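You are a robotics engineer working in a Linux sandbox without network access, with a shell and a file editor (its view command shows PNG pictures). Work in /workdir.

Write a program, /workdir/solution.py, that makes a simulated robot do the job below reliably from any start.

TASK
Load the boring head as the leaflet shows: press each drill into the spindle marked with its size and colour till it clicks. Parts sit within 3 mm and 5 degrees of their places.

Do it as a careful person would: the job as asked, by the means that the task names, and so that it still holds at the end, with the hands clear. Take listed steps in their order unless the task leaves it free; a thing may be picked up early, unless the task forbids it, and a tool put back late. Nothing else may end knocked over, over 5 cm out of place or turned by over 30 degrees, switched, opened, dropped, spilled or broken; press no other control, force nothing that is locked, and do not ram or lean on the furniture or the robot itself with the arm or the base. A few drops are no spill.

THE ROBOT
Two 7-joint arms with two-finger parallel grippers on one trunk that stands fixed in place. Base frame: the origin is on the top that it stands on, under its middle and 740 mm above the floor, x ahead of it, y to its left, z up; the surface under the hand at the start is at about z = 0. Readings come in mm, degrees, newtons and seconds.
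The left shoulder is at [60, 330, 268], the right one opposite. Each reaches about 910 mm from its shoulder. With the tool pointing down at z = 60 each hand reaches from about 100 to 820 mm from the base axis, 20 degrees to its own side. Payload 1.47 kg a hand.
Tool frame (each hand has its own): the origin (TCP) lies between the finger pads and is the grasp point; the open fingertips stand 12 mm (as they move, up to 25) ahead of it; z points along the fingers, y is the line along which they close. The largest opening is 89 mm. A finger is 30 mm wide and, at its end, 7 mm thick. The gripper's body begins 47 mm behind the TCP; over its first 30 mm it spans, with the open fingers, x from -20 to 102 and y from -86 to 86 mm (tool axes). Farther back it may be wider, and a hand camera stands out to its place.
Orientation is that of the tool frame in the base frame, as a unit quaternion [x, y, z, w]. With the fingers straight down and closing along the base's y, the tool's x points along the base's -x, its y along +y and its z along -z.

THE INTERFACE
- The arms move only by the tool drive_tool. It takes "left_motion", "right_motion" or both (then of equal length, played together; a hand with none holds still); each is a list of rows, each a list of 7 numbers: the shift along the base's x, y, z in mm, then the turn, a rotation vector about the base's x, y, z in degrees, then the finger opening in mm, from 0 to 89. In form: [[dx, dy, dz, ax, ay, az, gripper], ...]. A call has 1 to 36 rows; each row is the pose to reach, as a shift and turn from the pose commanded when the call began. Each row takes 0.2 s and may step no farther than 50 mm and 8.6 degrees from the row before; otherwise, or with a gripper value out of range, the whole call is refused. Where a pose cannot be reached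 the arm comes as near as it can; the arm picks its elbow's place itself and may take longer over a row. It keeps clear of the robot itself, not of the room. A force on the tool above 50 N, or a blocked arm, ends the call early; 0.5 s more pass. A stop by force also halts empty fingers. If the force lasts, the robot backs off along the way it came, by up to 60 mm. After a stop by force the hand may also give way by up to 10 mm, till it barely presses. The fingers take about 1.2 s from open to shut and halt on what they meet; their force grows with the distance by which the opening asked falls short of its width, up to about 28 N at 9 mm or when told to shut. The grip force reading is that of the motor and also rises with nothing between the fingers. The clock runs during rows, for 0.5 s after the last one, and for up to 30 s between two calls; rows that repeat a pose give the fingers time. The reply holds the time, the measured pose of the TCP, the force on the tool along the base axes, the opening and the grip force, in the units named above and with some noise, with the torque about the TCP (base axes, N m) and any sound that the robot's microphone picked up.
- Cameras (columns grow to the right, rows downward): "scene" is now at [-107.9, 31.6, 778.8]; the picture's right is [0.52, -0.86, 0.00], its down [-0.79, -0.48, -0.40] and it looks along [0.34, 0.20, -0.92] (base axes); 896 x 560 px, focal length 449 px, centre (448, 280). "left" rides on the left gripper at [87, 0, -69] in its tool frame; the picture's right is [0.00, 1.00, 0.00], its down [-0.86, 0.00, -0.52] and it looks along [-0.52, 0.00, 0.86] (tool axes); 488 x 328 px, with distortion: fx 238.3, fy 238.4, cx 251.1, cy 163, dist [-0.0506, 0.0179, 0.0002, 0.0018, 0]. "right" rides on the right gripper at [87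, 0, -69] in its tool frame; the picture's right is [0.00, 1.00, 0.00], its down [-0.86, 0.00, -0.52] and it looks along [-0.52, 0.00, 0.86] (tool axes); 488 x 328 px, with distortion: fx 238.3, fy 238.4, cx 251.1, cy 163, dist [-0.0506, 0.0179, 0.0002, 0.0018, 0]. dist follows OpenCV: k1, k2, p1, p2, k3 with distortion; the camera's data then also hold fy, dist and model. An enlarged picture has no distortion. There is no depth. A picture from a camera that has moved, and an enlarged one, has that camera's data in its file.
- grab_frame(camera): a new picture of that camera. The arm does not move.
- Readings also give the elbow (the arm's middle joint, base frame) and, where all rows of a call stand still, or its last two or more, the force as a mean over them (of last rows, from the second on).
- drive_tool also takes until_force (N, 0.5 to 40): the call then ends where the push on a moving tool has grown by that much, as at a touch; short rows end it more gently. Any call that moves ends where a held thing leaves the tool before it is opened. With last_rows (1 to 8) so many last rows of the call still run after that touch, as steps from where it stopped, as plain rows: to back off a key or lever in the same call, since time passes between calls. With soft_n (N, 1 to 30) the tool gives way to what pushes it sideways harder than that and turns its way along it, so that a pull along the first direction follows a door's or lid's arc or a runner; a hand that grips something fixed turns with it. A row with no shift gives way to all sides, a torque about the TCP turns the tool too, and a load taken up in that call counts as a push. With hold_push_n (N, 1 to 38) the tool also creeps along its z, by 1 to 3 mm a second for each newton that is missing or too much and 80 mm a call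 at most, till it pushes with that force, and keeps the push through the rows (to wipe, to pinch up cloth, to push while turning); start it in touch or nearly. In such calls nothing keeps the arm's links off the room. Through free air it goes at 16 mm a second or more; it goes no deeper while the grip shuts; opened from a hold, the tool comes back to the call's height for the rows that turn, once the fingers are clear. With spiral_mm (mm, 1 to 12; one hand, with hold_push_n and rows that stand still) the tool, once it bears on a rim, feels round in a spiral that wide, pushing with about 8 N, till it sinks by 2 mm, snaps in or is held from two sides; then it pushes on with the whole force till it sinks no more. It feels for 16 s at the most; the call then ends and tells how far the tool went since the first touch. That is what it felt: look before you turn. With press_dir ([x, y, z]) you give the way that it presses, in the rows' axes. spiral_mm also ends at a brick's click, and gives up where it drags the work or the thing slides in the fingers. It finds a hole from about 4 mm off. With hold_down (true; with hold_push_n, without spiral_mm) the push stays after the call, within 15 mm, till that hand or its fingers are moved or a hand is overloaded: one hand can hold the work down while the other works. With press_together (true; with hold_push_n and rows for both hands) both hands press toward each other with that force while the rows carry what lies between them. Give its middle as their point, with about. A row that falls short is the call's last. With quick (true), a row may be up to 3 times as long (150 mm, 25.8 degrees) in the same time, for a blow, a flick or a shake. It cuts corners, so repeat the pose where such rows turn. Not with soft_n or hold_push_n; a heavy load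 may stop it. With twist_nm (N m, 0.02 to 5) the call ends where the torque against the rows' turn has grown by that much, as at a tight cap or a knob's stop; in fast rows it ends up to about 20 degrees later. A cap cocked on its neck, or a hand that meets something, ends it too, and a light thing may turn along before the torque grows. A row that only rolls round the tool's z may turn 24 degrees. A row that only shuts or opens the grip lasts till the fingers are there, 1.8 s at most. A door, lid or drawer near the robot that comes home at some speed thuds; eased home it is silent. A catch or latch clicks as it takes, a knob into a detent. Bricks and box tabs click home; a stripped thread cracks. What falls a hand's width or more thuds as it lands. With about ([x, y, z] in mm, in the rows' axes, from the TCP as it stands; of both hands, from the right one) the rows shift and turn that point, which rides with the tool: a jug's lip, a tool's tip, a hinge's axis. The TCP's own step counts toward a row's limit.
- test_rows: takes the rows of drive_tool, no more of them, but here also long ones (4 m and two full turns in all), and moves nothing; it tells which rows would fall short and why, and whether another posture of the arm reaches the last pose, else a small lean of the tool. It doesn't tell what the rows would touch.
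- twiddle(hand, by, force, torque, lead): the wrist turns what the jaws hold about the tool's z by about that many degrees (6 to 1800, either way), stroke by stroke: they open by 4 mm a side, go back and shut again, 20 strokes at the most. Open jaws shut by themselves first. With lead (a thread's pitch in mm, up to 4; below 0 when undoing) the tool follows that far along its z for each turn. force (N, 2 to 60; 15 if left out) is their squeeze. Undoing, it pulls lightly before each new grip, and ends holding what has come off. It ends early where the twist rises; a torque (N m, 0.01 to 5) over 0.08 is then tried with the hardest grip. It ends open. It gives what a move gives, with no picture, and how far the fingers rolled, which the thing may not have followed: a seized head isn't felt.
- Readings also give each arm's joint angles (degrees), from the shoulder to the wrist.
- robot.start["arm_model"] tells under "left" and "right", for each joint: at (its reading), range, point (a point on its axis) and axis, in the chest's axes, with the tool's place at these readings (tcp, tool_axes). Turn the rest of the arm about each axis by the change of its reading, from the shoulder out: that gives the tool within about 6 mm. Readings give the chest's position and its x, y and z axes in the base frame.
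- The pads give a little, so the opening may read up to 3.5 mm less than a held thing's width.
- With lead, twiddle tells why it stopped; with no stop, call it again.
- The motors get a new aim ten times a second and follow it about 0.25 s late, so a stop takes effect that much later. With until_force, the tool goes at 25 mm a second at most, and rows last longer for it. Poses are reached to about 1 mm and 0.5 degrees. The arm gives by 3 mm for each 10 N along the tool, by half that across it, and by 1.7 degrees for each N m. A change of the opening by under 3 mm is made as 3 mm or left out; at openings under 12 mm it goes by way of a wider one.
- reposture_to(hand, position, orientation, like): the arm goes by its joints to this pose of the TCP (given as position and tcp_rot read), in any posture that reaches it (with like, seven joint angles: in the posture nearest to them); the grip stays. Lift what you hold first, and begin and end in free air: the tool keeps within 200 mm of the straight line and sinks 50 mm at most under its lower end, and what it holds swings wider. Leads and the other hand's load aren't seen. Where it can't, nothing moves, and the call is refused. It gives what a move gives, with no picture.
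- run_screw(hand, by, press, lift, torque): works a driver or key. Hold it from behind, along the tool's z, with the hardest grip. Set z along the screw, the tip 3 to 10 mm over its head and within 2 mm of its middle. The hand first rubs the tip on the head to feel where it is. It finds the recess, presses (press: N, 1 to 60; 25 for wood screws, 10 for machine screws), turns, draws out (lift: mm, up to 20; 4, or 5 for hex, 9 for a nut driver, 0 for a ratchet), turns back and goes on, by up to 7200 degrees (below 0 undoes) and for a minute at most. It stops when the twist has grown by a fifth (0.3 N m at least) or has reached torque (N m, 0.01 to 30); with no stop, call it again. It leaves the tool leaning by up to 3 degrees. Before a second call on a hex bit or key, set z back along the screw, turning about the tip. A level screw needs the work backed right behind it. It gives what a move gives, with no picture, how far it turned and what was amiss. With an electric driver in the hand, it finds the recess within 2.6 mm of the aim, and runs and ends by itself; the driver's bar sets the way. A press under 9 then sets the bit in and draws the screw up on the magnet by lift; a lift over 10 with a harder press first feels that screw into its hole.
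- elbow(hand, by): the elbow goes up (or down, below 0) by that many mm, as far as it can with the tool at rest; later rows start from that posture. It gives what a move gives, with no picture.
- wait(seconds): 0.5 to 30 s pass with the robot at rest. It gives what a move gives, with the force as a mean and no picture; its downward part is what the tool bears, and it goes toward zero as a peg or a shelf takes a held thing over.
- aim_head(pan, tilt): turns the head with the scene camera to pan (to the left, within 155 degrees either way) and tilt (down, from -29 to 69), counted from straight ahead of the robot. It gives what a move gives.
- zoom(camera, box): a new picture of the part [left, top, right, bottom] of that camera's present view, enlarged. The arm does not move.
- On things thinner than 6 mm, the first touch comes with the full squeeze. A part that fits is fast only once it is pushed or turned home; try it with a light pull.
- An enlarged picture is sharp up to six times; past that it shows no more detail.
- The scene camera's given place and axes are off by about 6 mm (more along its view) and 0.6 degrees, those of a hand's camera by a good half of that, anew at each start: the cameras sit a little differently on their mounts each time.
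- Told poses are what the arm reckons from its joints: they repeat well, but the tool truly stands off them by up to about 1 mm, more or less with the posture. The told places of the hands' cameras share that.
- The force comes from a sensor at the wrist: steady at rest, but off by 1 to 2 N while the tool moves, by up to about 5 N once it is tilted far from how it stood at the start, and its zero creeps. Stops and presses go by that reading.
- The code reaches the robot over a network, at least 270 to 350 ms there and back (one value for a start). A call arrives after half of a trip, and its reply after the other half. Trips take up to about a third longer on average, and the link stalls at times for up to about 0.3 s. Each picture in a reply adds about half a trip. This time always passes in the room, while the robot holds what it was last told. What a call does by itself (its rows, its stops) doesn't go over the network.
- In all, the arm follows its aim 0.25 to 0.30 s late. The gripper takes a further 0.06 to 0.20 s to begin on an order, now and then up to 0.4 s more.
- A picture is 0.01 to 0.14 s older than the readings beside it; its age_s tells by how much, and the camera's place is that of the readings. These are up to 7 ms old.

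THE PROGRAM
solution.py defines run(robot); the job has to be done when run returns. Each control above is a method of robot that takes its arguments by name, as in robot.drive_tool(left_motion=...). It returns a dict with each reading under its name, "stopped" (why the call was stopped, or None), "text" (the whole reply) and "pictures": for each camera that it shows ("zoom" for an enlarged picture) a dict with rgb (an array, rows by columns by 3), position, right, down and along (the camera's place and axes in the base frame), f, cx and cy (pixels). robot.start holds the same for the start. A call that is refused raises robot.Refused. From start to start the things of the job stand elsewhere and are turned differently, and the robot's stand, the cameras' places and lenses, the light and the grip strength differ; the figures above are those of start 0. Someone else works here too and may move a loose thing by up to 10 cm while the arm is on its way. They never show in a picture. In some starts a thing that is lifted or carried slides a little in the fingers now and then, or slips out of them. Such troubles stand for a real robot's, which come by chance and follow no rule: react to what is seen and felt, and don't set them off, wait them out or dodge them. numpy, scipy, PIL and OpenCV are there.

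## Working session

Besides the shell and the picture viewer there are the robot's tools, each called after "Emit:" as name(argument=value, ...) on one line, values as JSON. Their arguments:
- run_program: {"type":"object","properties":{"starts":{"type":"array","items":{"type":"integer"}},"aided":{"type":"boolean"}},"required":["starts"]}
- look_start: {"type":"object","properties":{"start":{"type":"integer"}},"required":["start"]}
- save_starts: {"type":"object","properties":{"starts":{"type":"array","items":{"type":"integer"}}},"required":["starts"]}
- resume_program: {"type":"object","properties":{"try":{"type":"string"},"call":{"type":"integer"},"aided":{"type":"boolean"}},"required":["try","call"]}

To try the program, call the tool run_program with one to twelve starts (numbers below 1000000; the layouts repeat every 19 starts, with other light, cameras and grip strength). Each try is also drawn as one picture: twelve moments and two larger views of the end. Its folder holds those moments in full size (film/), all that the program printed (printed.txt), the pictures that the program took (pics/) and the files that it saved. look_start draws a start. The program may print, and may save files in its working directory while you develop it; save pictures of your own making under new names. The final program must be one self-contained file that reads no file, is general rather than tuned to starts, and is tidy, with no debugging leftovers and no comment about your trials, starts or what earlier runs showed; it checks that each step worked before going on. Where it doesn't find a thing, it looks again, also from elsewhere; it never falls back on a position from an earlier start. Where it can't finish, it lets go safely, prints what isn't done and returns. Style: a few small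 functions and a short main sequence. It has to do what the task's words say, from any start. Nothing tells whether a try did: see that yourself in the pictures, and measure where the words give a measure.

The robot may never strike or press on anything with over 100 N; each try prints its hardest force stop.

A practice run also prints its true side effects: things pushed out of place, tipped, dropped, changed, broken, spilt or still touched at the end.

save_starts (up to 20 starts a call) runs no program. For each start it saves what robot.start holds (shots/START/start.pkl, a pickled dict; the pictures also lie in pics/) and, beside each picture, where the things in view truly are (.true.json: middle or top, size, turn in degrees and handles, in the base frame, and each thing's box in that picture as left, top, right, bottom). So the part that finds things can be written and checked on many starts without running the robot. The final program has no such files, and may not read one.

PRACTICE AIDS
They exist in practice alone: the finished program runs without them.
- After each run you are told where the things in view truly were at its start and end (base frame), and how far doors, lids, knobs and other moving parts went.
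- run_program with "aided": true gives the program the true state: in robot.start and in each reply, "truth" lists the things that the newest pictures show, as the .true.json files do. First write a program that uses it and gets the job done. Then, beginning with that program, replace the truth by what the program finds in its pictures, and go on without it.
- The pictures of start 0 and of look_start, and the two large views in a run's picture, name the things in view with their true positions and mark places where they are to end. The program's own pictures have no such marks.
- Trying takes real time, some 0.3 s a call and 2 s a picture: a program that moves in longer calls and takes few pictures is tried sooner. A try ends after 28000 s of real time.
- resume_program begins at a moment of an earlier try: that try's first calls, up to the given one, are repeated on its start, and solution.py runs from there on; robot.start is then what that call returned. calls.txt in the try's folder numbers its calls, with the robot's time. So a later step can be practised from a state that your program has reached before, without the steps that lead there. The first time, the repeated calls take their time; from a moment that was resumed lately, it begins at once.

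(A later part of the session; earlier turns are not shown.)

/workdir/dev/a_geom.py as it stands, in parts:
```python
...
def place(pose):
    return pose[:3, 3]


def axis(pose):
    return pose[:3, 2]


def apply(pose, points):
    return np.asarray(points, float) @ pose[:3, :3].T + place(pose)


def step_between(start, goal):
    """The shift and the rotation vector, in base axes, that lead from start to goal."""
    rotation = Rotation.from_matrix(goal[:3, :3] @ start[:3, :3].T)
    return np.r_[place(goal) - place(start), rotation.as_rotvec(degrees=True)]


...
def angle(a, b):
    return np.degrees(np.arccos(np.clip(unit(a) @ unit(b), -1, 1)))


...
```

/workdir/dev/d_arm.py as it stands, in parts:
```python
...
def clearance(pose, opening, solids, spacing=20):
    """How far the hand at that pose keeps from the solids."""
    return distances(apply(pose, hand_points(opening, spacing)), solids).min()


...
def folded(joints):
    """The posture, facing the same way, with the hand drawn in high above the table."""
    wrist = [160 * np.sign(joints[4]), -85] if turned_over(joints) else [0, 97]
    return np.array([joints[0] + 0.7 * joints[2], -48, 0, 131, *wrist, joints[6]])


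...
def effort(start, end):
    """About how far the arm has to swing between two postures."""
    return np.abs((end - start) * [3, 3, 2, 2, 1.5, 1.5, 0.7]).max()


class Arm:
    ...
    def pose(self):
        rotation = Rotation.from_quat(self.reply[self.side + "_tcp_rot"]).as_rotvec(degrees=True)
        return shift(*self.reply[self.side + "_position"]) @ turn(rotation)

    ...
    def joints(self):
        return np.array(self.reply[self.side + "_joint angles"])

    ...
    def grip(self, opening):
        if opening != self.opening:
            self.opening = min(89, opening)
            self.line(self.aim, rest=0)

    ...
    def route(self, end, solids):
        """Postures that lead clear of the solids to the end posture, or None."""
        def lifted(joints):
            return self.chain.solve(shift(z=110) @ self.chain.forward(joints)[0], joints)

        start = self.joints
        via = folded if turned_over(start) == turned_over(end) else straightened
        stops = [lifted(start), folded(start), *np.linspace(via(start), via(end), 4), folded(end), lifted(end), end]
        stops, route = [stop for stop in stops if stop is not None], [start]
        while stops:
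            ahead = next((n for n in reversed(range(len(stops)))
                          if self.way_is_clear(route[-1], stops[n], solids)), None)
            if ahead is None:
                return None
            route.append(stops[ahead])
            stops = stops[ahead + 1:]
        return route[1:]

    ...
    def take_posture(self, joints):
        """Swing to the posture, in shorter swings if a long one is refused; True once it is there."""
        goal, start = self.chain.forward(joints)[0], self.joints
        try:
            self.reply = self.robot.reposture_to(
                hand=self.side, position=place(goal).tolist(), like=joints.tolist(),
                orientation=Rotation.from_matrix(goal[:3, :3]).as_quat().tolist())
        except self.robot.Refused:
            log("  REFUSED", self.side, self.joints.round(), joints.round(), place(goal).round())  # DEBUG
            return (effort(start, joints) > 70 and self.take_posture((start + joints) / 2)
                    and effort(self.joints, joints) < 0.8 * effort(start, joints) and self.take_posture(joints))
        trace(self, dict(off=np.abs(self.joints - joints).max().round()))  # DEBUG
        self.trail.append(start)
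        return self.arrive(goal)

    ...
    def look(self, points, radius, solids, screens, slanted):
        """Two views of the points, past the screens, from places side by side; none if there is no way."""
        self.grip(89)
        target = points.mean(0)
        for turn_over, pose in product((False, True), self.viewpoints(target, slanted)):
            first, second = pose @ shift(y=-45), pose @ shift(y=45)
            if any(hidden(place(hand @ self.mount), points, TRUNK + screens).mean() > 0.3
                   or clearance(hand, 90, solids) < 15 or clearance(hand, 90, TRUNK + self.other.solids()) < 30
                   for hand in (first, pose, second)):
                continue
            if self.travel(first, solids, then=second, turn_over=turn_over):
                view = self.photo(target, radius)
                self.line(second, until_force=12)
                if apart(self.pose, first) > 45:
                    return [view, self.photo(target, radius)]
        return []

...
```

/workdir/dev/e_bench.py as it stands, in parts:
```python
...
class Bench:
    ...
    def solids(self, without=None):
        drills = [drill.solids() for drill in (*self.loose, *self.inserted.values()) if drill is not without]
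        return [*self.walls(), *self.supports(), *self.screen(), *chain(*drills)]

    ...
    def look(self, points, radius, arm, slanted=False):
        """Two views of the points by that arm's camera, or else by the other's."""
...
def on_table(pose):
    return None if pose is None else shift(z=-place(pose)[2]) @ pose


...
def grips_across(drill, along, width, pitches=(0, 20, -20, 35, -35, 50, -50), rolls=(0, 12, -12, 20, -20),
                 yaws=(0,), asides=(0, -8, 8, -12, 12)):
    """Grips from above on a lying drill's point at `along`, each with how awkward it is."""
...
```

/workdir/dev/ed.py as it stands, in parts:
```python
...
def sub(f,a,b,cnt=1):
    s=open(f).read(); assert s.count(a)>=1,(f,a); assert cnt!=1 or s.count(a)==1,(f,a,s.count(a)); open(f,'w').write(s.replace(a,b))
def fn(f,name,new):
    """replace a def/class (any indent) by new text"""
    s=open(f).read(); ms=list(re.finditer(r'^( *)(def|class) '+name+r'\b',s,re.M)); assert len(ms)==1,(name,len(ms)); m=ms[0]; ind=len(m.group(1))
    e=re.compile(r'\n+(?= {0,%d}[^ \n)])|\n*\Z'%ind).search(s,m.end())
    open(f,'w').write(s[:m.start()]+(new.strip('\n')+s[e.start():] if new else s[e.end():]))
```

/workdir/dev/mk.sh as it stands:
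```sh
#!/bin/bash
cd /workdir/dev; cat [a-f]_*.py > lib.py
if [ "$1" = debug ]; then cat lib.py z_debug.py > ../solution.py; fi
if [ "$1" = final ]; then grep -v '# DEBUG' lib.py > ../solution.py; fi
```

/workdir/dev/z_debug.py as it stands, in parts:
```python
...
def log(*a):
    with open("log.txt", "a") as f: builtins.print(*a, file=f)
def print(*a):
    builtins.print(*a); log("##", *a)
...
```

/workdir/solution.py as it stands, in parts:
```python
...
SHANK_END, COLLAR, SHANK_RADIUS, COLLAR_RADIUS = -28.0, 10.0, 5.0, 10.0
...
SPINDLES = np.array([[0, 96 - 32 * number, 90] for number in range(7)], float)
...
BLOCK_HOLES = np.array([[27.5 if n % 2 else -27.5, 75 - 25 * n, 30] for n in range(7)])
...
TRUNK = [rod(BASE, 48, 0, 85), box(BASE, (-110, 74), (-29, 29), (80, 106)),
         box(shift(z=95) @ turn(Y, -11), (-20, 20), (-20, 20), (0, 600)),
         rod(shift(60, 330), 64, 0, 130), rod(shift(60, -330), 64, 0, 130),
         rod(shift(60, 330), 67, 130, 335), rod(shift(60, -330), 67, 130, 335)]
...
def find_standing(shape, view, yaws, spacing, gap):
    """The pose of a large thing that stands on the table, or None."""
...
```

```bash
cd /workdir && sed -n 860,1340p solution.py
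```

```text
    def solids(self, without=None):
        drills = [drill.solids() for drill in (*self.loose, *self.inserted.values()) if drill is not without]
        return [*self.walls(), *self.supports(), *self.screen(), *chain(*drills)]

    def holes(self):
        """Where a loose drill may stand: in the block, or in a spindle, home or on its catch."""
        free = apply(self.head, np.delete(SPINDLES, list(self.inserted), axis=0))
        return np.vstack([apply(self.block, BLOCK_HOLES), free, free + CATCH * Z])

    def missing(self):
        found = Counter(drill.kind for drill in (*self.loose, *self.inserted.values()))
        return Counter(kind for _, kind in LEAFLET) - found

    def drills_in(self, views, spots, slack, expected=None):
        """What the views show of the kinds still to be loaded; in doubt, a missing or the expected one."""
        favour = {kind: 0.11 * (kind in self.missing()) + 0.05 * (kind is expected)
                  for number, kind in LEAFLET if number not in self.inserted}
        return find_drills(favour, views, spots, self.holes(), self.supports(), slack)

    def look(self, points, radius, arm, slanted=False):
        """Two views of the points by that arm's camera, or else by the other's."""
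        for arm in (arm, arm.other):
            arm.other.park(self.solids())
            views = arm.look(points, radius, self.solids(), self.supports() + self.screen(), slanted)
            for view in views:
                view.blockers += self.screen()
            if views:
                return views
        return []

    def survey(self):
        """Find the leaflet, the head, the block and all loose drills anew."""
        scene = self.look_round()
        for arm in (self.left, self.right):
            if arm.correction is BASE:
                arm.calibrate()
        block = find_standing(block_outline, scene, range(-90, 90, 6), 8, 8)
        if self.block is None or block is None or norm(step_between(self.block, block)[[0, 1, 5]]) > 2:
            self.block = on_table(block)
            self.locate_head(scene)
            self.locate_block(scene)
            if block is not None:
                self.align(scene, place(block) - place(self.block))
            scene = self.look_round()
        self.take_stock(scene)
        self.marks = table_marks(scene, self.loose)

    def look_round(self):
        """Find the leaflet with the scene camera; that camera's view of the table before it."""
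        for arm in (self.left, self.right):
            arm.park(self.solids())
        for pan in (0, 20, -20):
            self.robot.aim_head(pan=pan, tilt=60)
            whole = View(self.robot.grab_frame(camera="scene")["pictures"]["scene"], self.correction, TRUNK)
            leaflet = on_table(find_standing(leaflet_outline, whole, range(-60, 61, 3), 12, 12))
            if leaflet is not None:
                self.leaflet = fit(leaflet_outline, leaflet, [whole], [10, 10, 0, 0, 0, 3], (10, 5, 3))
                break
        picture = enlarge(self.robot, "scene", whole.pose, [250, 20, 0], 300)
        return View(picture, self.correction, TRUNK + self.screen())

    def align(self, scene, offset):
        """Find how the scene camera truly sits, from where it sees the head and the block."""
        def landmarks(eye):
            things = ((head_outline, self.head), (block_outline, self.block))
            return np.vstack([moved(pose, shape(apply(inv(pose), eye))) for shape, pose in things])

        seen = fit(landmarks, shift(*offset), [scene], [10, 10, 10, 0.7, 0.7, 0.7], (6, 3, 2))
        self.correction = self.correction @ inv(seen @ scene.pose) @ scene.pose

    def overviews(self, scene):
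        """The scene camera's view, then wide views by the hands' cameras from one place after another."""
        yield [scene]
        for x, y in OVERLOOKS:
            views = self.look(np.array([[x, y, 110]]), 300, self.left if y > 100 else self.right)
            if views:
                yield views

    def locate_head(self, scene):
        """Find the head, and measure its bores with the hand that is to fill them."""
        if self.head is not None:
            return
        for wide, *_ in self.overviews(scene):
            self.head = on_table(find_standing(head_outline, wide, range(-30, 31, 3), 5, 3.5))
            views = [] if self.head is None else self.look(apply(self.head, SPINDLES + 5 * Z), 125, self.left)
            if views:
                rough = fit(head_outline, self.head, views, [10, 10, 0, 0, 0, 2], (14, 7, 3))
                self.head = fit(bore_outline, rough, views, [5, 5, 0.5, 0, 0, 1], (4, 2, 1))
                if min(support(bore_outline, self.head, view, [], 0.7)[0] for view in views) > 0.9:
                    return
        self.head = self.block = None
        raise Setback("the boring head was not found")

    def locate_block(self, scene):
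        for wide, *_ in self.overviews(scene):
            self.block = on_table(find_standing(block_outline, wide, range(-90, 90, 6), 8, 8))
            views = [] if self.block is None else self.look(apply(self.block, BLOCK_HOLES + 5 * Z), 125, self.right)
            if views:
                self.block = fit(block_outline, self.block, views, [10, 10, 0, 0, 0, 3], (16, 8, 4, 2, 1))
                if min(support(block_outline, self.block, view, [], 1.5)[0] for view in views) > 0.55:
                    return
        self.block = None
        raise Setback("the drill block was not found")

    def take_stock(self, scene):
        """Look closely at whatever newly seems a drill in the overviews, till none is missing."""
        known, self.loose = self.loose, []
        spots = grid(*WORK_AREA, 3)
        spots = spots[distances(spots, self.walls()) > 60]
        for views in self.overviews(scene):
            sightings = self.drills_in(views, spots, 1.2)
            self.loose += [drill for drill in known if any(map(drill.matches, sightings))
                           and not any(map(drill.clashes, self.loose))]
            for sighting in sightings:
                if self.missing() and not any(map(sighting.clashes, [*self.loose, *self.inserted.values()])):
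                    self.inspect(sighting)
            if not self.missing():
                return
            self.forget_surplus()

    def forget_surplus(self):
        """Where there seem to be too many of a kind, leave the least sure ones to another look."""
        found, self.loose = sorted(self.loose, key=lambda drill: (-drill.stance, -drill.score)), []
        for drill in found:
            if drill.kind in self.missing():
                self.loose.append(drill)

    def inspect(self, sighting):
        """Add the drills that a close look at the sighting's place shows whole."""
        points = sighting.spine() + 12 * Z
        views = self.look(points, 90, self.left if points[0, 1] > 220 else self.right, bool(sighting.stance))
        spots = grid((-150, 150), (-150, 150), 2.5) + points.mean(0) * [1, 1, 0]
        for drill in self.drills_in(views, spots, 0.6, sighting.kind):
            sure = drill.score > 0.7 or (sighting.score > 0.9 and drill.matches(sighting))
            rivals = list(filter(drill.clashes, self.loose))
            if (sure and all(view.frames(drill.spine()).all() for view in views)
                    and all(drill.score > rival.score + 0.1 for rival in rivals)
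                    and not any(map(drill.clashes, self.inserted.values()))):
                self.loose = [other for other in self.loose if other not in rivals] + [drill]

    def bare_places(self):
        """Bare places in the right hand's easy reach: the roomy ones first, and of those the handiest."""
        places = grid((150, 480), (-420, 160), 30)
        places = places[np.abs(norm(places - [60, -330, 0], axis=1) - 430) < 150]
        room = np.min([self.marks.query(places)[0] + 10, distances(places, self.solids()),
                       distances(places + 100 * Z, TRUNK + self.screen()) - 60], axis=0)
        order = np.lexsort([norm(places - [340, -150, 0], axis=1), -np.minimum(room, 65)])
        return places[order[:np.sum(room > 30)]]


def on_table(pose):
    return None if pose is None else shift(z=-place(pose)[2]) @ pose


def table_marks(view, drills):
    """The places where the view shows anything but bare table or those drills."""
    spots = grid(*WORK_AREA, 3)
    light = np.array([view.read(WHITE, spots + 3 * way) for way in (X, -X, Y, -Y)])
    marks = spots[(np.ptp(light, axis=0) > 0.22 * light.max(0)) | ~view.shows(spots)]
    return cKDTree(marks[distances(marks, [solid for drill in drills for solid in drill.solids()]) > 25])


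# ---------------------------------------------------------------- choosing a grip

Grip = namedtuple("Grip", "pose width opening")


def grips_across(drill, along, width, pitches=(0, 20, -20, 35, -35, 50, -50), rolls=(0, 12, -12, 20, -20),
                 yaws=(0,), asides=(0, -8, 8, -12, 12)):
    """Grips from above on a lying drill's point at `along`, each with how awkward it is."""
    contact, floor = apply(drill.pose, along * Z), place(drill.pose)[2] - COLLAR_RADIUS - 1
    for flip, yaw, aside, pitch, roll, gap in product((0, 180), yaws, asides, pitches, rolls, (12, 6)):
        opening = min(89, width + gap)
        pose = (frame(contact, -Z, axis(drill.pose)) @ turn(Z, yaw + flip) @ turn(X, roll) @ turn(Y, pitch)
                @ shift(aside, 0, 6 - fingertips(width)))
        lowest = min(apply(pose, hand_points(size, 20))[:, 2].min() for size in (width, opening))
        rise = max(0, floor + 2 - lowest)
        pose = shift(z=rise) @ pose
        if rise < 2 and clearance(pose, width + 3, drill.solids(), 4) > (-3 if yaw else 1):
            oddness = abs(yaw - yaws[0]) + abs(pitch) + abs(roll) + abs(aside)
            yield Grip(pose, width, opening), oddness / 20 + rise / 2 + (gap < 9)


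def shank_grips(drill):
    """Grips from which the other hand can take the drill over."""
    return grips_across(drill, SHANK_END + 8.5, 2 * SHANK_RADIUS, pitches=(0,), rolls=(0, 12, -12))


def side_grips(drill):
    """Grips by the shank, the collar or the cutter."""
    yield from grips_across(drill, SHANK_END + 8.5, 2 * SHANK_RADIUS)
    yield from grips_across(drill, 0, 2 * COLLAR_RADIUS)
    for grip, cost in grips_across(drill, drill.kind.tip - 7, 2 * drill.kind.cutter):
        yield grip, cost + 1


def lengthwise_grips(drill):
    """Grips with a finger on each end."""
    tip = drill.kind.tip
    return grips_across(drill, (tip + SHANK_END) / 2, tip - SHANK_END, pitches=(0, 10, -10, 20, -20, 35, -35, 50, -50), rolls=(0,),
                        yaws=(90, 86, 94, 82, 98), asides=(0, -3, 3, -6, 6, -8, 8))


def end_grip(drill, camera_side, end=1):
    """The grip from the tip's side (end -1: the shank's), on the collar or on a head that is wider."""
    kind, by_head = drill.kind, end * drill.kind.cutter > COLLAR_RADIUS
    width, reach = (2 * kind.cutter, kind.stem_end - 10) if by_head else (2 * COLLAR_RADIUS, -4)
    origin = apply(drill.pose, end * (reach + fingertips(width)) * Z)
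    return Grip(frame(origin, -end * axis(drill.pose), camera_side), width, width + 16)


def top_grips(drill, leans=(0,)):
    """Grips on a standing drill from all sides, the hand leaning toward its camera."""
    for yaw, lean in product(range(-270, 90, 30), leans):
        grip = end_grip(drill, heading(yaw), drill.stance)
        pivot = shift(z=fingertips(grip.width) - 6)
        pose = shift(z=lean / 10) @ grip.pose @ pivot @ turn(Y, -lean) @ inv(pivot)
        yield grip._replace(pose=pose), abs(yaw + 90) / 180 + lean / 30


def ranked(grips, solids, least):
    """Those of the grips that keep at least that far from the solids, the best first."""
    rated = []
    for grip, cost in grips:
        near = [solid for solid in TRUNK + solids if distances(place(grip.pose)[None], [solid]) < 200]
        room = min(clearance(grip.pose, size, near, 4) for size in (grip.opening, grip.width))
        wrist_room = distances(apply(grip.pose, np.outer([-60, -100, -150, -200], Z)), TRUNK).min()
        if room > least:
            rated.append((cost - min(room, 4) - min(wrist_room, 72), grip))
    return [grip for _, grip in sorted(rated, key=lambda pair: pair[0])]


# ---------------------------------------------------------------- the job

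STATIONS = ([290, -70, 160], [270, 0, 220], [270, -60, 260], [230, -40, 300], [320, -60, 330])


def confirm(drill, views, spread, solids=()):
    """Set the drill's pose to where the views show it, unless the solids hide most of it."""
    if not any(view.shows(drill.spine()[3:], solids).mean() > 0.5 for view in views):
        return
    drill.pose = fit(drill.outline, drill.pose, views, spread, (5, 3, 1.5, 0.7), solids)
    if drill.likeness(views, solids, 0.6) < 0.55:
        raise Setback(f"the {drill.kind.name} is not where it was expected")


def take(arm, drill, pose, width):
    """Move the open fingers round the drill and shut them on it."""
    arm.move(pose, force=6)
    arm.grip(0)
    if not -4 < arm.width - width < 2.5:
        raise Setback(f"the {arm.side} hand got no proper hold of the {drill.kind.name}")
    arm.note(drill)


def pick(bench, arm, drill, grips, turn_over=False):
    """Lift the drill with the best of the grips that the arm can reach; False if it reaches none."""
    grips = sorted(grips[:60], key=lambda grip: sum(norm(step_between(grip.pose, pose)) < 6 for pose in bench.tried))
    if grips:
        arm.other.park(bench.solids())
        arm.grip(36)
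    grip = next((grip for grip in grips if arm.come_over(grip.pose, bench.solids(), turn_over)), None)
    if grip is None:
        return False
    bench.tried.append(grip.pose)
    bench.loose.remove(drill)
    hold, above = inv(drill.pose) @ grip.pose, grip.pose @ shift(z=-75)
    arm.grip(grip.opening)
    arm.move(above)
    spread = [2, 2, 0, 0, 0, 0] if drill.stance else [0, 2, 2, 4, 0, 0]
    confirm(drill, [arm.photo(drill.spine().mean(0), 55)], spread, bench.supports())
    take(arm, drill, drill.pose @ hold, grip.width)
    for pose, stride in ((shift(z=25) @ arm.aim, 6), (above, 15)):
        arm.line(pose, stride)
        arm.held()
    return True


def put_down(bench, arm, doubt=20):
    """Lay the drill in the hand on a bare place of the table, feeling for it from `doubt` mm above."""
    kind = arm.held().kind
    hold = inv(frame(place(arm.load.pose), axis(arm.load.pose), 0.5 * X - Z))
    turns = lying(-30 * arm.load.stance or kind.resting_pitch, 45)
    height = -skin(drill_solids(kind, turns[0]), 20)[:, 2].min()
    arm.other.park(bench.solids())
    for turn_over, (x, y, _) in product((False, True), bench.bare_places()):
        for pose in sorted(shift(x, y, height) @ turns @ hold, key=arm.turn_to):
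            if (clearance(pose, 90, TRUNK + bench.solids()) > 10
                    and arm.travel(shift(z=110) @ pose, bench.solids(), then=pose, turn_over=turn_over)):
                arm.move(shift(z=doubt) @ pose)
                arm.line(shift(z=-3) @ pose, stride=2, until_force=4)
                drill = arm.held()
                arm.release()
                arm.line(shift(z=130) @ arm.pose)
                return drill
    raise Setback(f"there is no place to lay down the {kind.name}")


def meet(bench, turn_over):
    """Hold out the right hand's drill and bring the left hand before its tip; the left one's grip."""
    left, right, solids = bench.left, bench.right, bench.solids()
    left.grip(70)
    for turned, station in product((turn_over, not turn_over), STATIONS):
        drill = Drill(right.load.kind, frame(station, Y + Z, Z))
        offer = drill.pose @ inv(right.load.pose)
        grip = end_grip(drill, offer[:3, 1] * -np.sign(offer[0, 1]))
        way = dict(goal=grip.pose @ shift(70, 0, -80), solids=solids + drill.solids(), then=grip.pose,
                   turn_over=turned)
        if left.ends(**way) and right.travel(offer, solids, margin=20) and left.travel(**way):
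            return grip
    raise Setback("the hands found no place to meet")


def hand_over(bench, turn_over):
    """Pass the drill from the right hand, which has its shank, to the left."""
    left, right = bench.left, bench.right
    grip = meet(bench, turn_over)
    drill = right.held()
    views = [left.photo(apply(drill.pose, 15 * Z), 45)]
    left.move(grip.pose @ shift(z=-80))
    views.append(left.photo(apply(drill.pose, 15 * Z), 45))
    confirm(drill, views, [3, 1, 3, 0.5, 6, 0])
    right.note(drill)
    left.grip(grip.opening)
    take(left, drill, end_grip(drill, grip.pose[:3, 0]).pose, grip.width)
    right.release()
    right.line(shift(*(-30 * axis(drill.pose))) @ right.pose @ shift(z=-70))
    right.park(bench.solids())


def move_aside(bench, drill, least):
    """Lay the drill in the open with either hand; False if neither gets a grip on it."""
    kinds = [top_grips(drill, (0, 20))] if drill.stance else [side_grips(drill), lengthwise_grips(drill)]
    for grips in (ranked(kind, bench.solids(without=drill), least) for kind in kinds):
        for turn_over, arm in product((False, True), (bench.right, bench.left)):
            if pick(bench, arm, drill, grips, turn_over):
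                bench.inspect(put_down(bench, arm))
                return True
    return False


def fetch(bench, seated):
    """Get a drill for the seat into the left hand, its shank pointing out and the wrist set for that seat."""
    kind, seat = seated.kind, end_grip(seated, Y).pose
    turn_over = not bench.left.ends(shift(z=110) @ seat, [], then=seat, margin=0)
    for _ in range(5):
        drills = sorted((drill for drill in bench.loose if drill.kind is kind), key=lambda drill: -drill.stance)
        if not drills:
            raise Setback(f"no {kind.name} was found")
        for drill in drills:
            solids = bench.solids(without=drill)
            if drill.stance == 0 and pick(bench, bench.right, drill, ranked(shank_grips(drill), solids, 2)):
                return hand_over(bench, turn_over)
            grips = ranked(top_grips(drill), solids, 1) if drill.stance == 1 else []
            if any(pick(bench, bench.left, drill, grips, turned) for turned in (turn_over, not turn_over)):
                return
        beside = [other for other in bench.loose if other not in drills
                  and distances(other.spine(), drills[0].solids()).min() < 40]
        if not any(move_aside(bench, drill, least) for least in (1, -1.5) for drill in drills + beside):
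            break
    bench.loose = []
    raise Setback(f"the fingers found no room round the {kind.name}")


def push_till_click(arm, lowest, most_force):
    """Push down in small steps, yielding sideways, till the drill has clicked and bears on its seat."""
    for _ in range(32):
        if place(arm.pose)[2] < lowest or arm.force[2] > (18 if arm.heard_click else most_force):
            break
        arm.line(shift(*(0.2 * arm.force[:2]), -1.5) @ arm.aim)
    arm.line(arm.pose, stride=5)


def over_spindle(bench, seated):
    """Bring the left hand over a seat, the fingers across the row of spindles."""
    bench.right.park(bench.solids())
    for turn_over, side in product((False, True), (-1, 1)):
        grip = end_grip(seated, side * bench.head[:3, 1])
        if bench.left.come_over(grip.pose, bench.solids(), turn_over, heights=(110,)):
            return grip
    raise Setback("the left hand found no way to the spindle")


def insert(bench, number, seated):
    """Feel the drill in the left hand into the spindle, push it down and let go; True if it clicked."""
    arm, shank = bench.left, -SHANK_END - COLLAR
    over_spindle(bench, seated)
    drill = arm.held()
    drill.pose = frame(place(drill.pose), axis(drill.pose), arm.pose[:3, 0])
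    confirm(drill, [arm.photo(apply(drill.pose, 22 * Z), 44, blockers=[])], [0.3, 0.3, 3, 0.5, 1, 0])
    arm.note(drill)
    goal = frame(place(seated.pose), Z, drill.pose[:3, 0]) @ inv(drill.pose) @ arm.pose
    arm.move(shift(z=shank + 8) @ goal)
    arm.heard_click = False
    arm.line(goal, stride=1.5, until_force=6)
    if apart(arm.pose, goal) > shank - 7:
        arm.line(arm.aim, rest=10, hold_push_n=10, spiral_mm=6)
    if apart(arm.pose, goal) > shank - 6 and not arm.heard_click:
        raise Setback(f"the {drill.kind.name} did not go into its spindle")
    push_till_click(arm, place(goal)[2] - 4, 30)
    bench.inserted[number] = seated
    arm.release()
    arm.line(shift(z=80) @ goal)
    return arm.heard_click


def press_home(bench, number):
    """Press with shut fingers on a twist drill's collar, or on top of a borer; True once it is home."""
    arm, seated = bench.left, bench.inserted[number]
    arm.grip(50)
    pose, drill = over_spindle(bench, seated).pose, Drill(seated.kind, shift(z=CATCH) @ seated.pose)
    del bench.inserted[number]
    confirm(drill, [arm.photo(apply(drill.pose, 22 * Z), 55)], [0.3, 0.3, 3, 0.5, 0.5, 0])
    bench.inserted[number] = seated
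    shoulder = drill.kind.tip if drill.kind.cutter > SHANK_RADIUS else COLLAR
    pose[2, 3] = place(seated.pose)[2] + shoulder + fingertips(5)
    arm.move(shift(z=CATCH + 5) @ pose)
    arm.grip(0)
    arm.line(pose, stride=1.5, until_force=6)
    push_till_click(arm, place(pose)[2] - 4, 40)
    sunk = place(arm.pose)[2] < place(pose)[2] + 0.5
    arm.grip(36)
    arm.line(shift(z=75) @ pose)
    return arm.heard_click or sunk


def free_hands(bench):
    """Draw both hands back from the work and lay down what they hold."""
    for arm in (bench.left, bench.right):
        if arm.opening == 0:
            arm.line(arm.aim, rest=5)
            if arm.load is None or arm.width < 2:
                arm.release()
        if arm.room(arm.joints, [TABLE, *bench.solids(), *arm.other.solids()]) < 70:
            arm.line(arm.pose @ shift(z=-90))
    for arm in (bench.left, bench.right):
        if arm.load:
            arm.load_width = arm.width
            put_down(bench, arm, doubt=60)


def load_spindle(bench, number, kind):
    """Carry out one step of the leaflet, starting afresh after a setback; True once the drill is home."""
    for attempt in range(10):
        try:
            if attempt or not bench.loose:
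                free_hands(bench)
                bench.survey()
            seated = Drill(kind, bench.head @ shift(*(SPINDLES[number] + COLLAR * Z)))
            if any(map(seated.matches, bench.loose)):
                bench.loose = [drill for drill in bench.loose if not seated.matches(drill)]
                bench.inserted[number] = seated
            if number not in bench.inserted:
                fetch(bench, seated)
                if insert(bench, number, seated):
                    return True
            if press_home(bench, number):
                return True
        except Setback as setback:
            print(f"Spindle {number + 1}: {setback}.")
    return False


def run(robot):
    bench, steps = Bench(robot), list(LEAFLET)
    for arm in (bench.left, bench.right):
        x, _, z = place(arm.pose)
        arm.line(shift(min(0, 350 - x), 0, 380 - z) @ arm.pose)
    while steps and load_spindle(bench, *steps[0]):
        steps.pop(0)
    try:
        free_hands(bench)
        for arm in (bench.left, bench.right):
            arm.park(bench.solids())
    except Setback as setback:
        print(f"At the end, {setback}.")
    for number, kind in steps:
        print(f"Not done: the {kind.name} is not home in spindle {number + 1}.")
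    if not steps:
        print("All seven drills are home.")
```

```bash
cd /workdir/dev && mkdir -p old27 && cp [a-f]_*.py z_debug.py old27/ && grep -n 'angle(' *.py | grep -v '^lib' | grep -v triangle | head -20; grep -n '# DEBUG' [a-f]_*.py; awk 'length>110 {print FILENAME":"FNR": "length}' [a-f]_*.py; cat ed.py; grep -n -B3 -A5 'there = bool' d_arm.py
```

```text
a_geom.py:86:def angle(a, b):
f_task.py:37:    log("pick", arm.side, drill.kind.name, place(drill.pose), grip.width, grip.opening, "tilt", round(angle(axis(grip.pose), -Z)), "room", round(clearance(grip.pose, grip.opening, TRUNK + bench.solids(drill), 4), 1))  # DEBUG
t14.py:8:    print(len(g),round(time.time()-t,1),[(round(clearance(x.pose,x.opening,b.solids(d),4),1),x.opening,round(angle(axis(x.pose),-Z)),lib.yaw(x.pose)) for x in g[:4]])
t6.py:23:            if g: o+=f' | {x.kind.name[:8]} {nm} w{g.width:.0f}/{g.opening:.0f} t{angle(axis(g.pose),-Z):.0f} c{clearance(g.pose,g.opening,TRUNK+sol,4):.1f}'; break
c_vision.py:11:        self.picture = picture  # DEBUG
d_arm.py:149:        trace(self, dict(options, err=round(apart(self.pose, goal), 1)))  # DEBUG
d_arm.py:220:        if there: log("    go", self.side, self.reply["time"], place(self.pose), len(route), self.joints.round().astype(int))  # DEBUG
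d_arm.py:241:        if "every row is in reach" not in verdict: log("  TEST", verdict[:400])  # DEBUG
d_arm.py:252:            log("  REFUSED", self.side, self.joints.round(), joints.round(), place(goal).round())  # DEBUG
d_arm.py:255:        trace(self, dict(off=np.abs(self.joints - joints).max().round()))  # DEBUG
d_arm.py:263:            log("  BACKTRACK", self.side)  # DEBUG
d_arm.py:276:            log("recalibrate", self.side)  # DEBUG
e_bench.py:91:                log("leaflet", apply(self.leaflet, 93.5 * X), yaw(self.leaflet), support(leaflet_outline, self.leaflet, whole, [], 3))  # DEBUG
e_bench.py:123:                log("head", place(self.head), yaw(self.head), [support(bore_outline, self.head, v, [], 0.7) for v in views])  # DEBUG
e_bench.py:135:                log("block", place(self.block), yaw(self.block), [support(block_outline, self.block, v, [], 1.5) for v in views])  # DEBUG
e_bench.py:148:            log("wide", [(d.kind.name[:9], round(d.score, 2), place(d.pose).round().tolist()) for d in sightings])  # DEBUG
e_bench.py:171:            log("  seen", drill.kind.name, round(drill.score, 2), drill.spine().mean(0), axis(drill.pose), all(view.frames(drill.spine()).all() for view in views))  # DEBUG
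f_task.py:9:        log("  hidden"); snap(views, drill)  # DEBUG
f_task.py:11:    before = drill.pose  # DEBUG
f_task.py:13:    log("  confirm", drill.kind.name, step_between(BASE, inv(before) @ drill.pose), round(drill.likeness(views, solids, 0.6), 2)); snap(views, drill)  # DEBUG
f_task.py:22:    log("  took", arm.side, arm.width, width)  # DEBUG
f_task.py:37:    log("pick", arm.side, drill.kind.name, place(drill.pose), grip.width, grip.opening, "tilt", round(angle(axis(grip.pose), -Z)), "room", round(clearance(grip.pose, grip.opening, TRUNK + bench.solids(drill), 4), 1))  # DEBUG
f_task.py:66:                log("put down", place(drill.pose))  # DEBUG
f_task.py:145:        log("     push", round(place(arm.pose)[2] - lowest, 1), arm.force, arm.heard_click)  # DEBUG
f_task.py:146:    log("  pushed", arm.heard_click, round(place(arm.pose)[2] - lowest, 1), arm.force)  # DEBUG
f_task.py:148:    log("     eased", arm.force)  # DEBUG
f_task.py:173:    log("  insert", number, "left over", place(arm.pose) - place(goal), arm.reply["left_ft_force"])  # DEBUG
f_task.py:198:    log("  press", place(arm.pose) - place(pose), arm.width)  # DEBUG
f_task.py:201:    log("  pressed", place(arm.pose) - place(pose), arm.force)  # DEBUG
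d_arm.py:205: 116
d_arm.py:220: 134
d_arm.py:254: 112
d_arm.py:293: 111
e_bench.py:91: 143
e_bench.py:123: 133
e_bench.py:132: 116
e_bench.py:135: 138
e_bench.py:148: 123
e_bench.py:171: 172
e_bench.py:238: 131
f_task.py:13: 158
f_task.py:30: 117
f_task.py:37: 225
f_task.py:121: 112
import re
def sub(f,a,b,cnt=1):
    s=open(f).read(); assert s.count(a)>=1,(f,a); assert cnt!=1 or s.count(a)==1,(f,a,s.count(a)); open(f,'w').write(s.replace(a,b))
def fn(f,name,new):
    """replace a def/class (any indent) by new text"""
    s=open(f).read(); ms=list(re.finditer(r'^( *)(def|class) '+name+r'\b',s,re.M)); assert len(ms)==1,(name,len(ms)); m=ms[0]; ind=len(m.group(1))
    e=re.compile(r'\n+(?= {0,%d}[^ \n)])|\n*\Z'%ind).search(s,m.end())
    open(f,'w').write(s[:m.start()]+(new.strip('\n')+s[e.start():] if new else s[e.end():]))
216-    def swing_to(self, end, solids):
217-        """Go round the solids and the robot to the posture; False if there is no way."""
218-        route = self.route(end, [TABLE, *TRUNK, *solids, *self.other.solids()])
219:        there = bool(route) and all(map(self.take_posture, route))
220-        if there: log("    go", self.side, self.reply["time"], place(self.pose), len(route), self.joints.round().astype(int))  # DEBUG
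221-        return there
222-
223-    def ends(self, goal, solids, then=None, turn_over=False, margin=15):
224-        """Postures at the goal that keep off the solids and leave `then` in reach, the nearest first."""
```

```bash
cd /workdir/runs && for s in 138 153 134; do echo == $s; cat 027_start$s/printed.txt | cut -c1-200 | head -20; tail -1 027_start$s/calls.txt | cut -c1-200; done
```

```text
== 138
All seven drills are home.
420 1052.9 s reposture_to
== 153
All seven drills are home.
401 984.2 s reposture_to
== 134
Spindle 4: the right hand got no proper hold of the red 5 mm drill.
Spindle 3: the black 5 mm drill slipped out of the right hand.
Spindle 3: the black 5 mm drill slipped out of the right hand.
All seven drills are home.
557 1396.1 s reposture_to
```

```bash
cd /workdir/dev && cat > e99.py <<'EOF'
from ed import *
fn('a_geom.py','angle','')
sub('f_task.py','round(angle(axis(grip.pose), -Z))','round(np.degrees(np.arccos(min(1, -grip.pose[2, 2]))))')
sub('d_arm.py','''        there = bool(route) and all(map(self.take_posture, route))
        if there: log("    go", self.side, self.reply["time"], place(self.pose), len(route), self.joints.round().astype(int))  # DEBUG
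        return there
''','''        return bool(route) and all(map(self.take_posture, route))
''')
sub('d_arm.py','''        stops = [lifted(start), folded(start), *np.linspace(via(start), via(end), 4), folded(end), lifted(end), end]
''','''        stops = [lifted(start), folded(start), *np.linspace(via(start), via(end), 4), folded(end),
                 lifted(end), end]
''')
sub('d_arm.py','''            return (effort(start, joints) > 70 and self.take_posture((start + joints) / 2)
                    and effort(self.joints, joints) < 0.8 * effort(start, joints) and self.take_posture(joints))
''','''            whole = effort(start, joints)
            return (whole > 70 and self.take_posture((start + joints) / 2)
                    and effort(self.joints, joints) < 0.8 * whole and self.take_posture(joints))
''')
sub('d_arm.py','''                   or clearance(hand, 90, solids) < 15 or clearance(hand, 90, TRUNK + self.other.solids()) < 30
                   for hand in (first, pose, second)):
''','''                   or clearance(hand, 90, TRUNK + self.other.solids()) < 30
                   or clearance(hand, 90, solids) < 15 for hand in (first, pose, second)):
''')
sub('e_bench.py','''            self.block = on_table(find_standing(block_outline, wide, range(-90, 90, 6), 8, 8))
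            views = [] if self.block is None else self.look(apply(self.block, BLOCK_HOLES + 5 * Z), 125, self.right)
''','''            self.block = on_table(find_standing(block_outline, wide, range(-90, 90, 6), 8, 8))
            if self.block is None:
                continue
            views = self.look(apply(self.block, BLOCK_HOLES + 5 * Z), 125, self.right)
''')
sub('e_bench.py','''            views = [] if self.head is None else self.look(apply(self.head, SPINDLES + 5 * Z), 125, self.left)
''','''            if self.head is None:
                continue
            views = self.look(apply(self.head, SPINDLES + 5 * Z), 125, self.left)
''')
sub('e_bench.py','''    return grips_across(drill, (tip + SHANK_END) / 2, tip - SHANK_END, pitches=(0, 10, -10, 20, -20, 35, -35, 50, -50), rolls=(0,),
                        yaws=(90, 86, 94, 82, 98), asides=(0, -3, 3, -6, 6, -8, 8))
''','''    return grips_across(drill, (tip + SHANK_END) / 2, tip - SHANK_END, rolls=(0,), yaws=(90, 86, 94, 82, 98),
                        pitches=(0, 10, -10, 20, -20, 35, -35, 50, -50), asides=(0, -3, 3, -6, 6, -8, 8))
''')
sub('f_task.py','''    grips = sorted(grips[:60], key=lambda grip: sum(norm(step_between(grip.pose, pose)) < 6 for pose in bench.tried))
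''','''    def times_tried(grip):
        return sum(norm(step_between(grip.pose, pose)) < 6 for pose in bench.tried)

    grips = sorted(grips[:60], key=times_tried)
''')
sub('f_task.py','''        drills = sorted((drill for drill in bench.loose if drill.kind is kind), key=lambda drill: -drill.stance)
''','''        drills = [drill for drill in bench.loose if drill.kind is kind]
        drills.sort(key=lambda drill: -drill.stance)
''')
EOF
PYTHONPATH=. python e99.py && ./mk.sh final && python chk.py ../solution.py | grep -v 'unused local'; sed -n 78,92p ../solution.py; grep -n -i -E 'DEBUG|log\(|trace\(|snap\(|start [0-9]|trial|earlier run|open\(|imwrite|pickle' ../solution.py; cd .. && python -c "import solution; print('ok')"; diff <(grep -v '# DEBUG' <(cat dev/old27/[a-f]_*.py)) solution.py | wc -l
```

```text
unused globals {'run'}
lines 1345 longest 110
    rotation = Rotation.from_matrix(goal[:3, :3] @ start[:3, :3].T)
    return np.r_[place(goal) - place(start), rotation.as_rotvec(degrees=True)]


def apart(a, b):
    return norm(place(a) - place(b))


def box(pose, xs, ys, zs, is_round=False):
    spans = np.array([xs, ys, zs], float)
    return Solid(pose @ shift(*spans.mean(1)), np.ptp(spans, axis=1) / 2, is_round)


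def rod(pose, radius, low, high):
    return box(pose, (-radius, radius), (-radius, radius), (low, high), True)
ok
58
```

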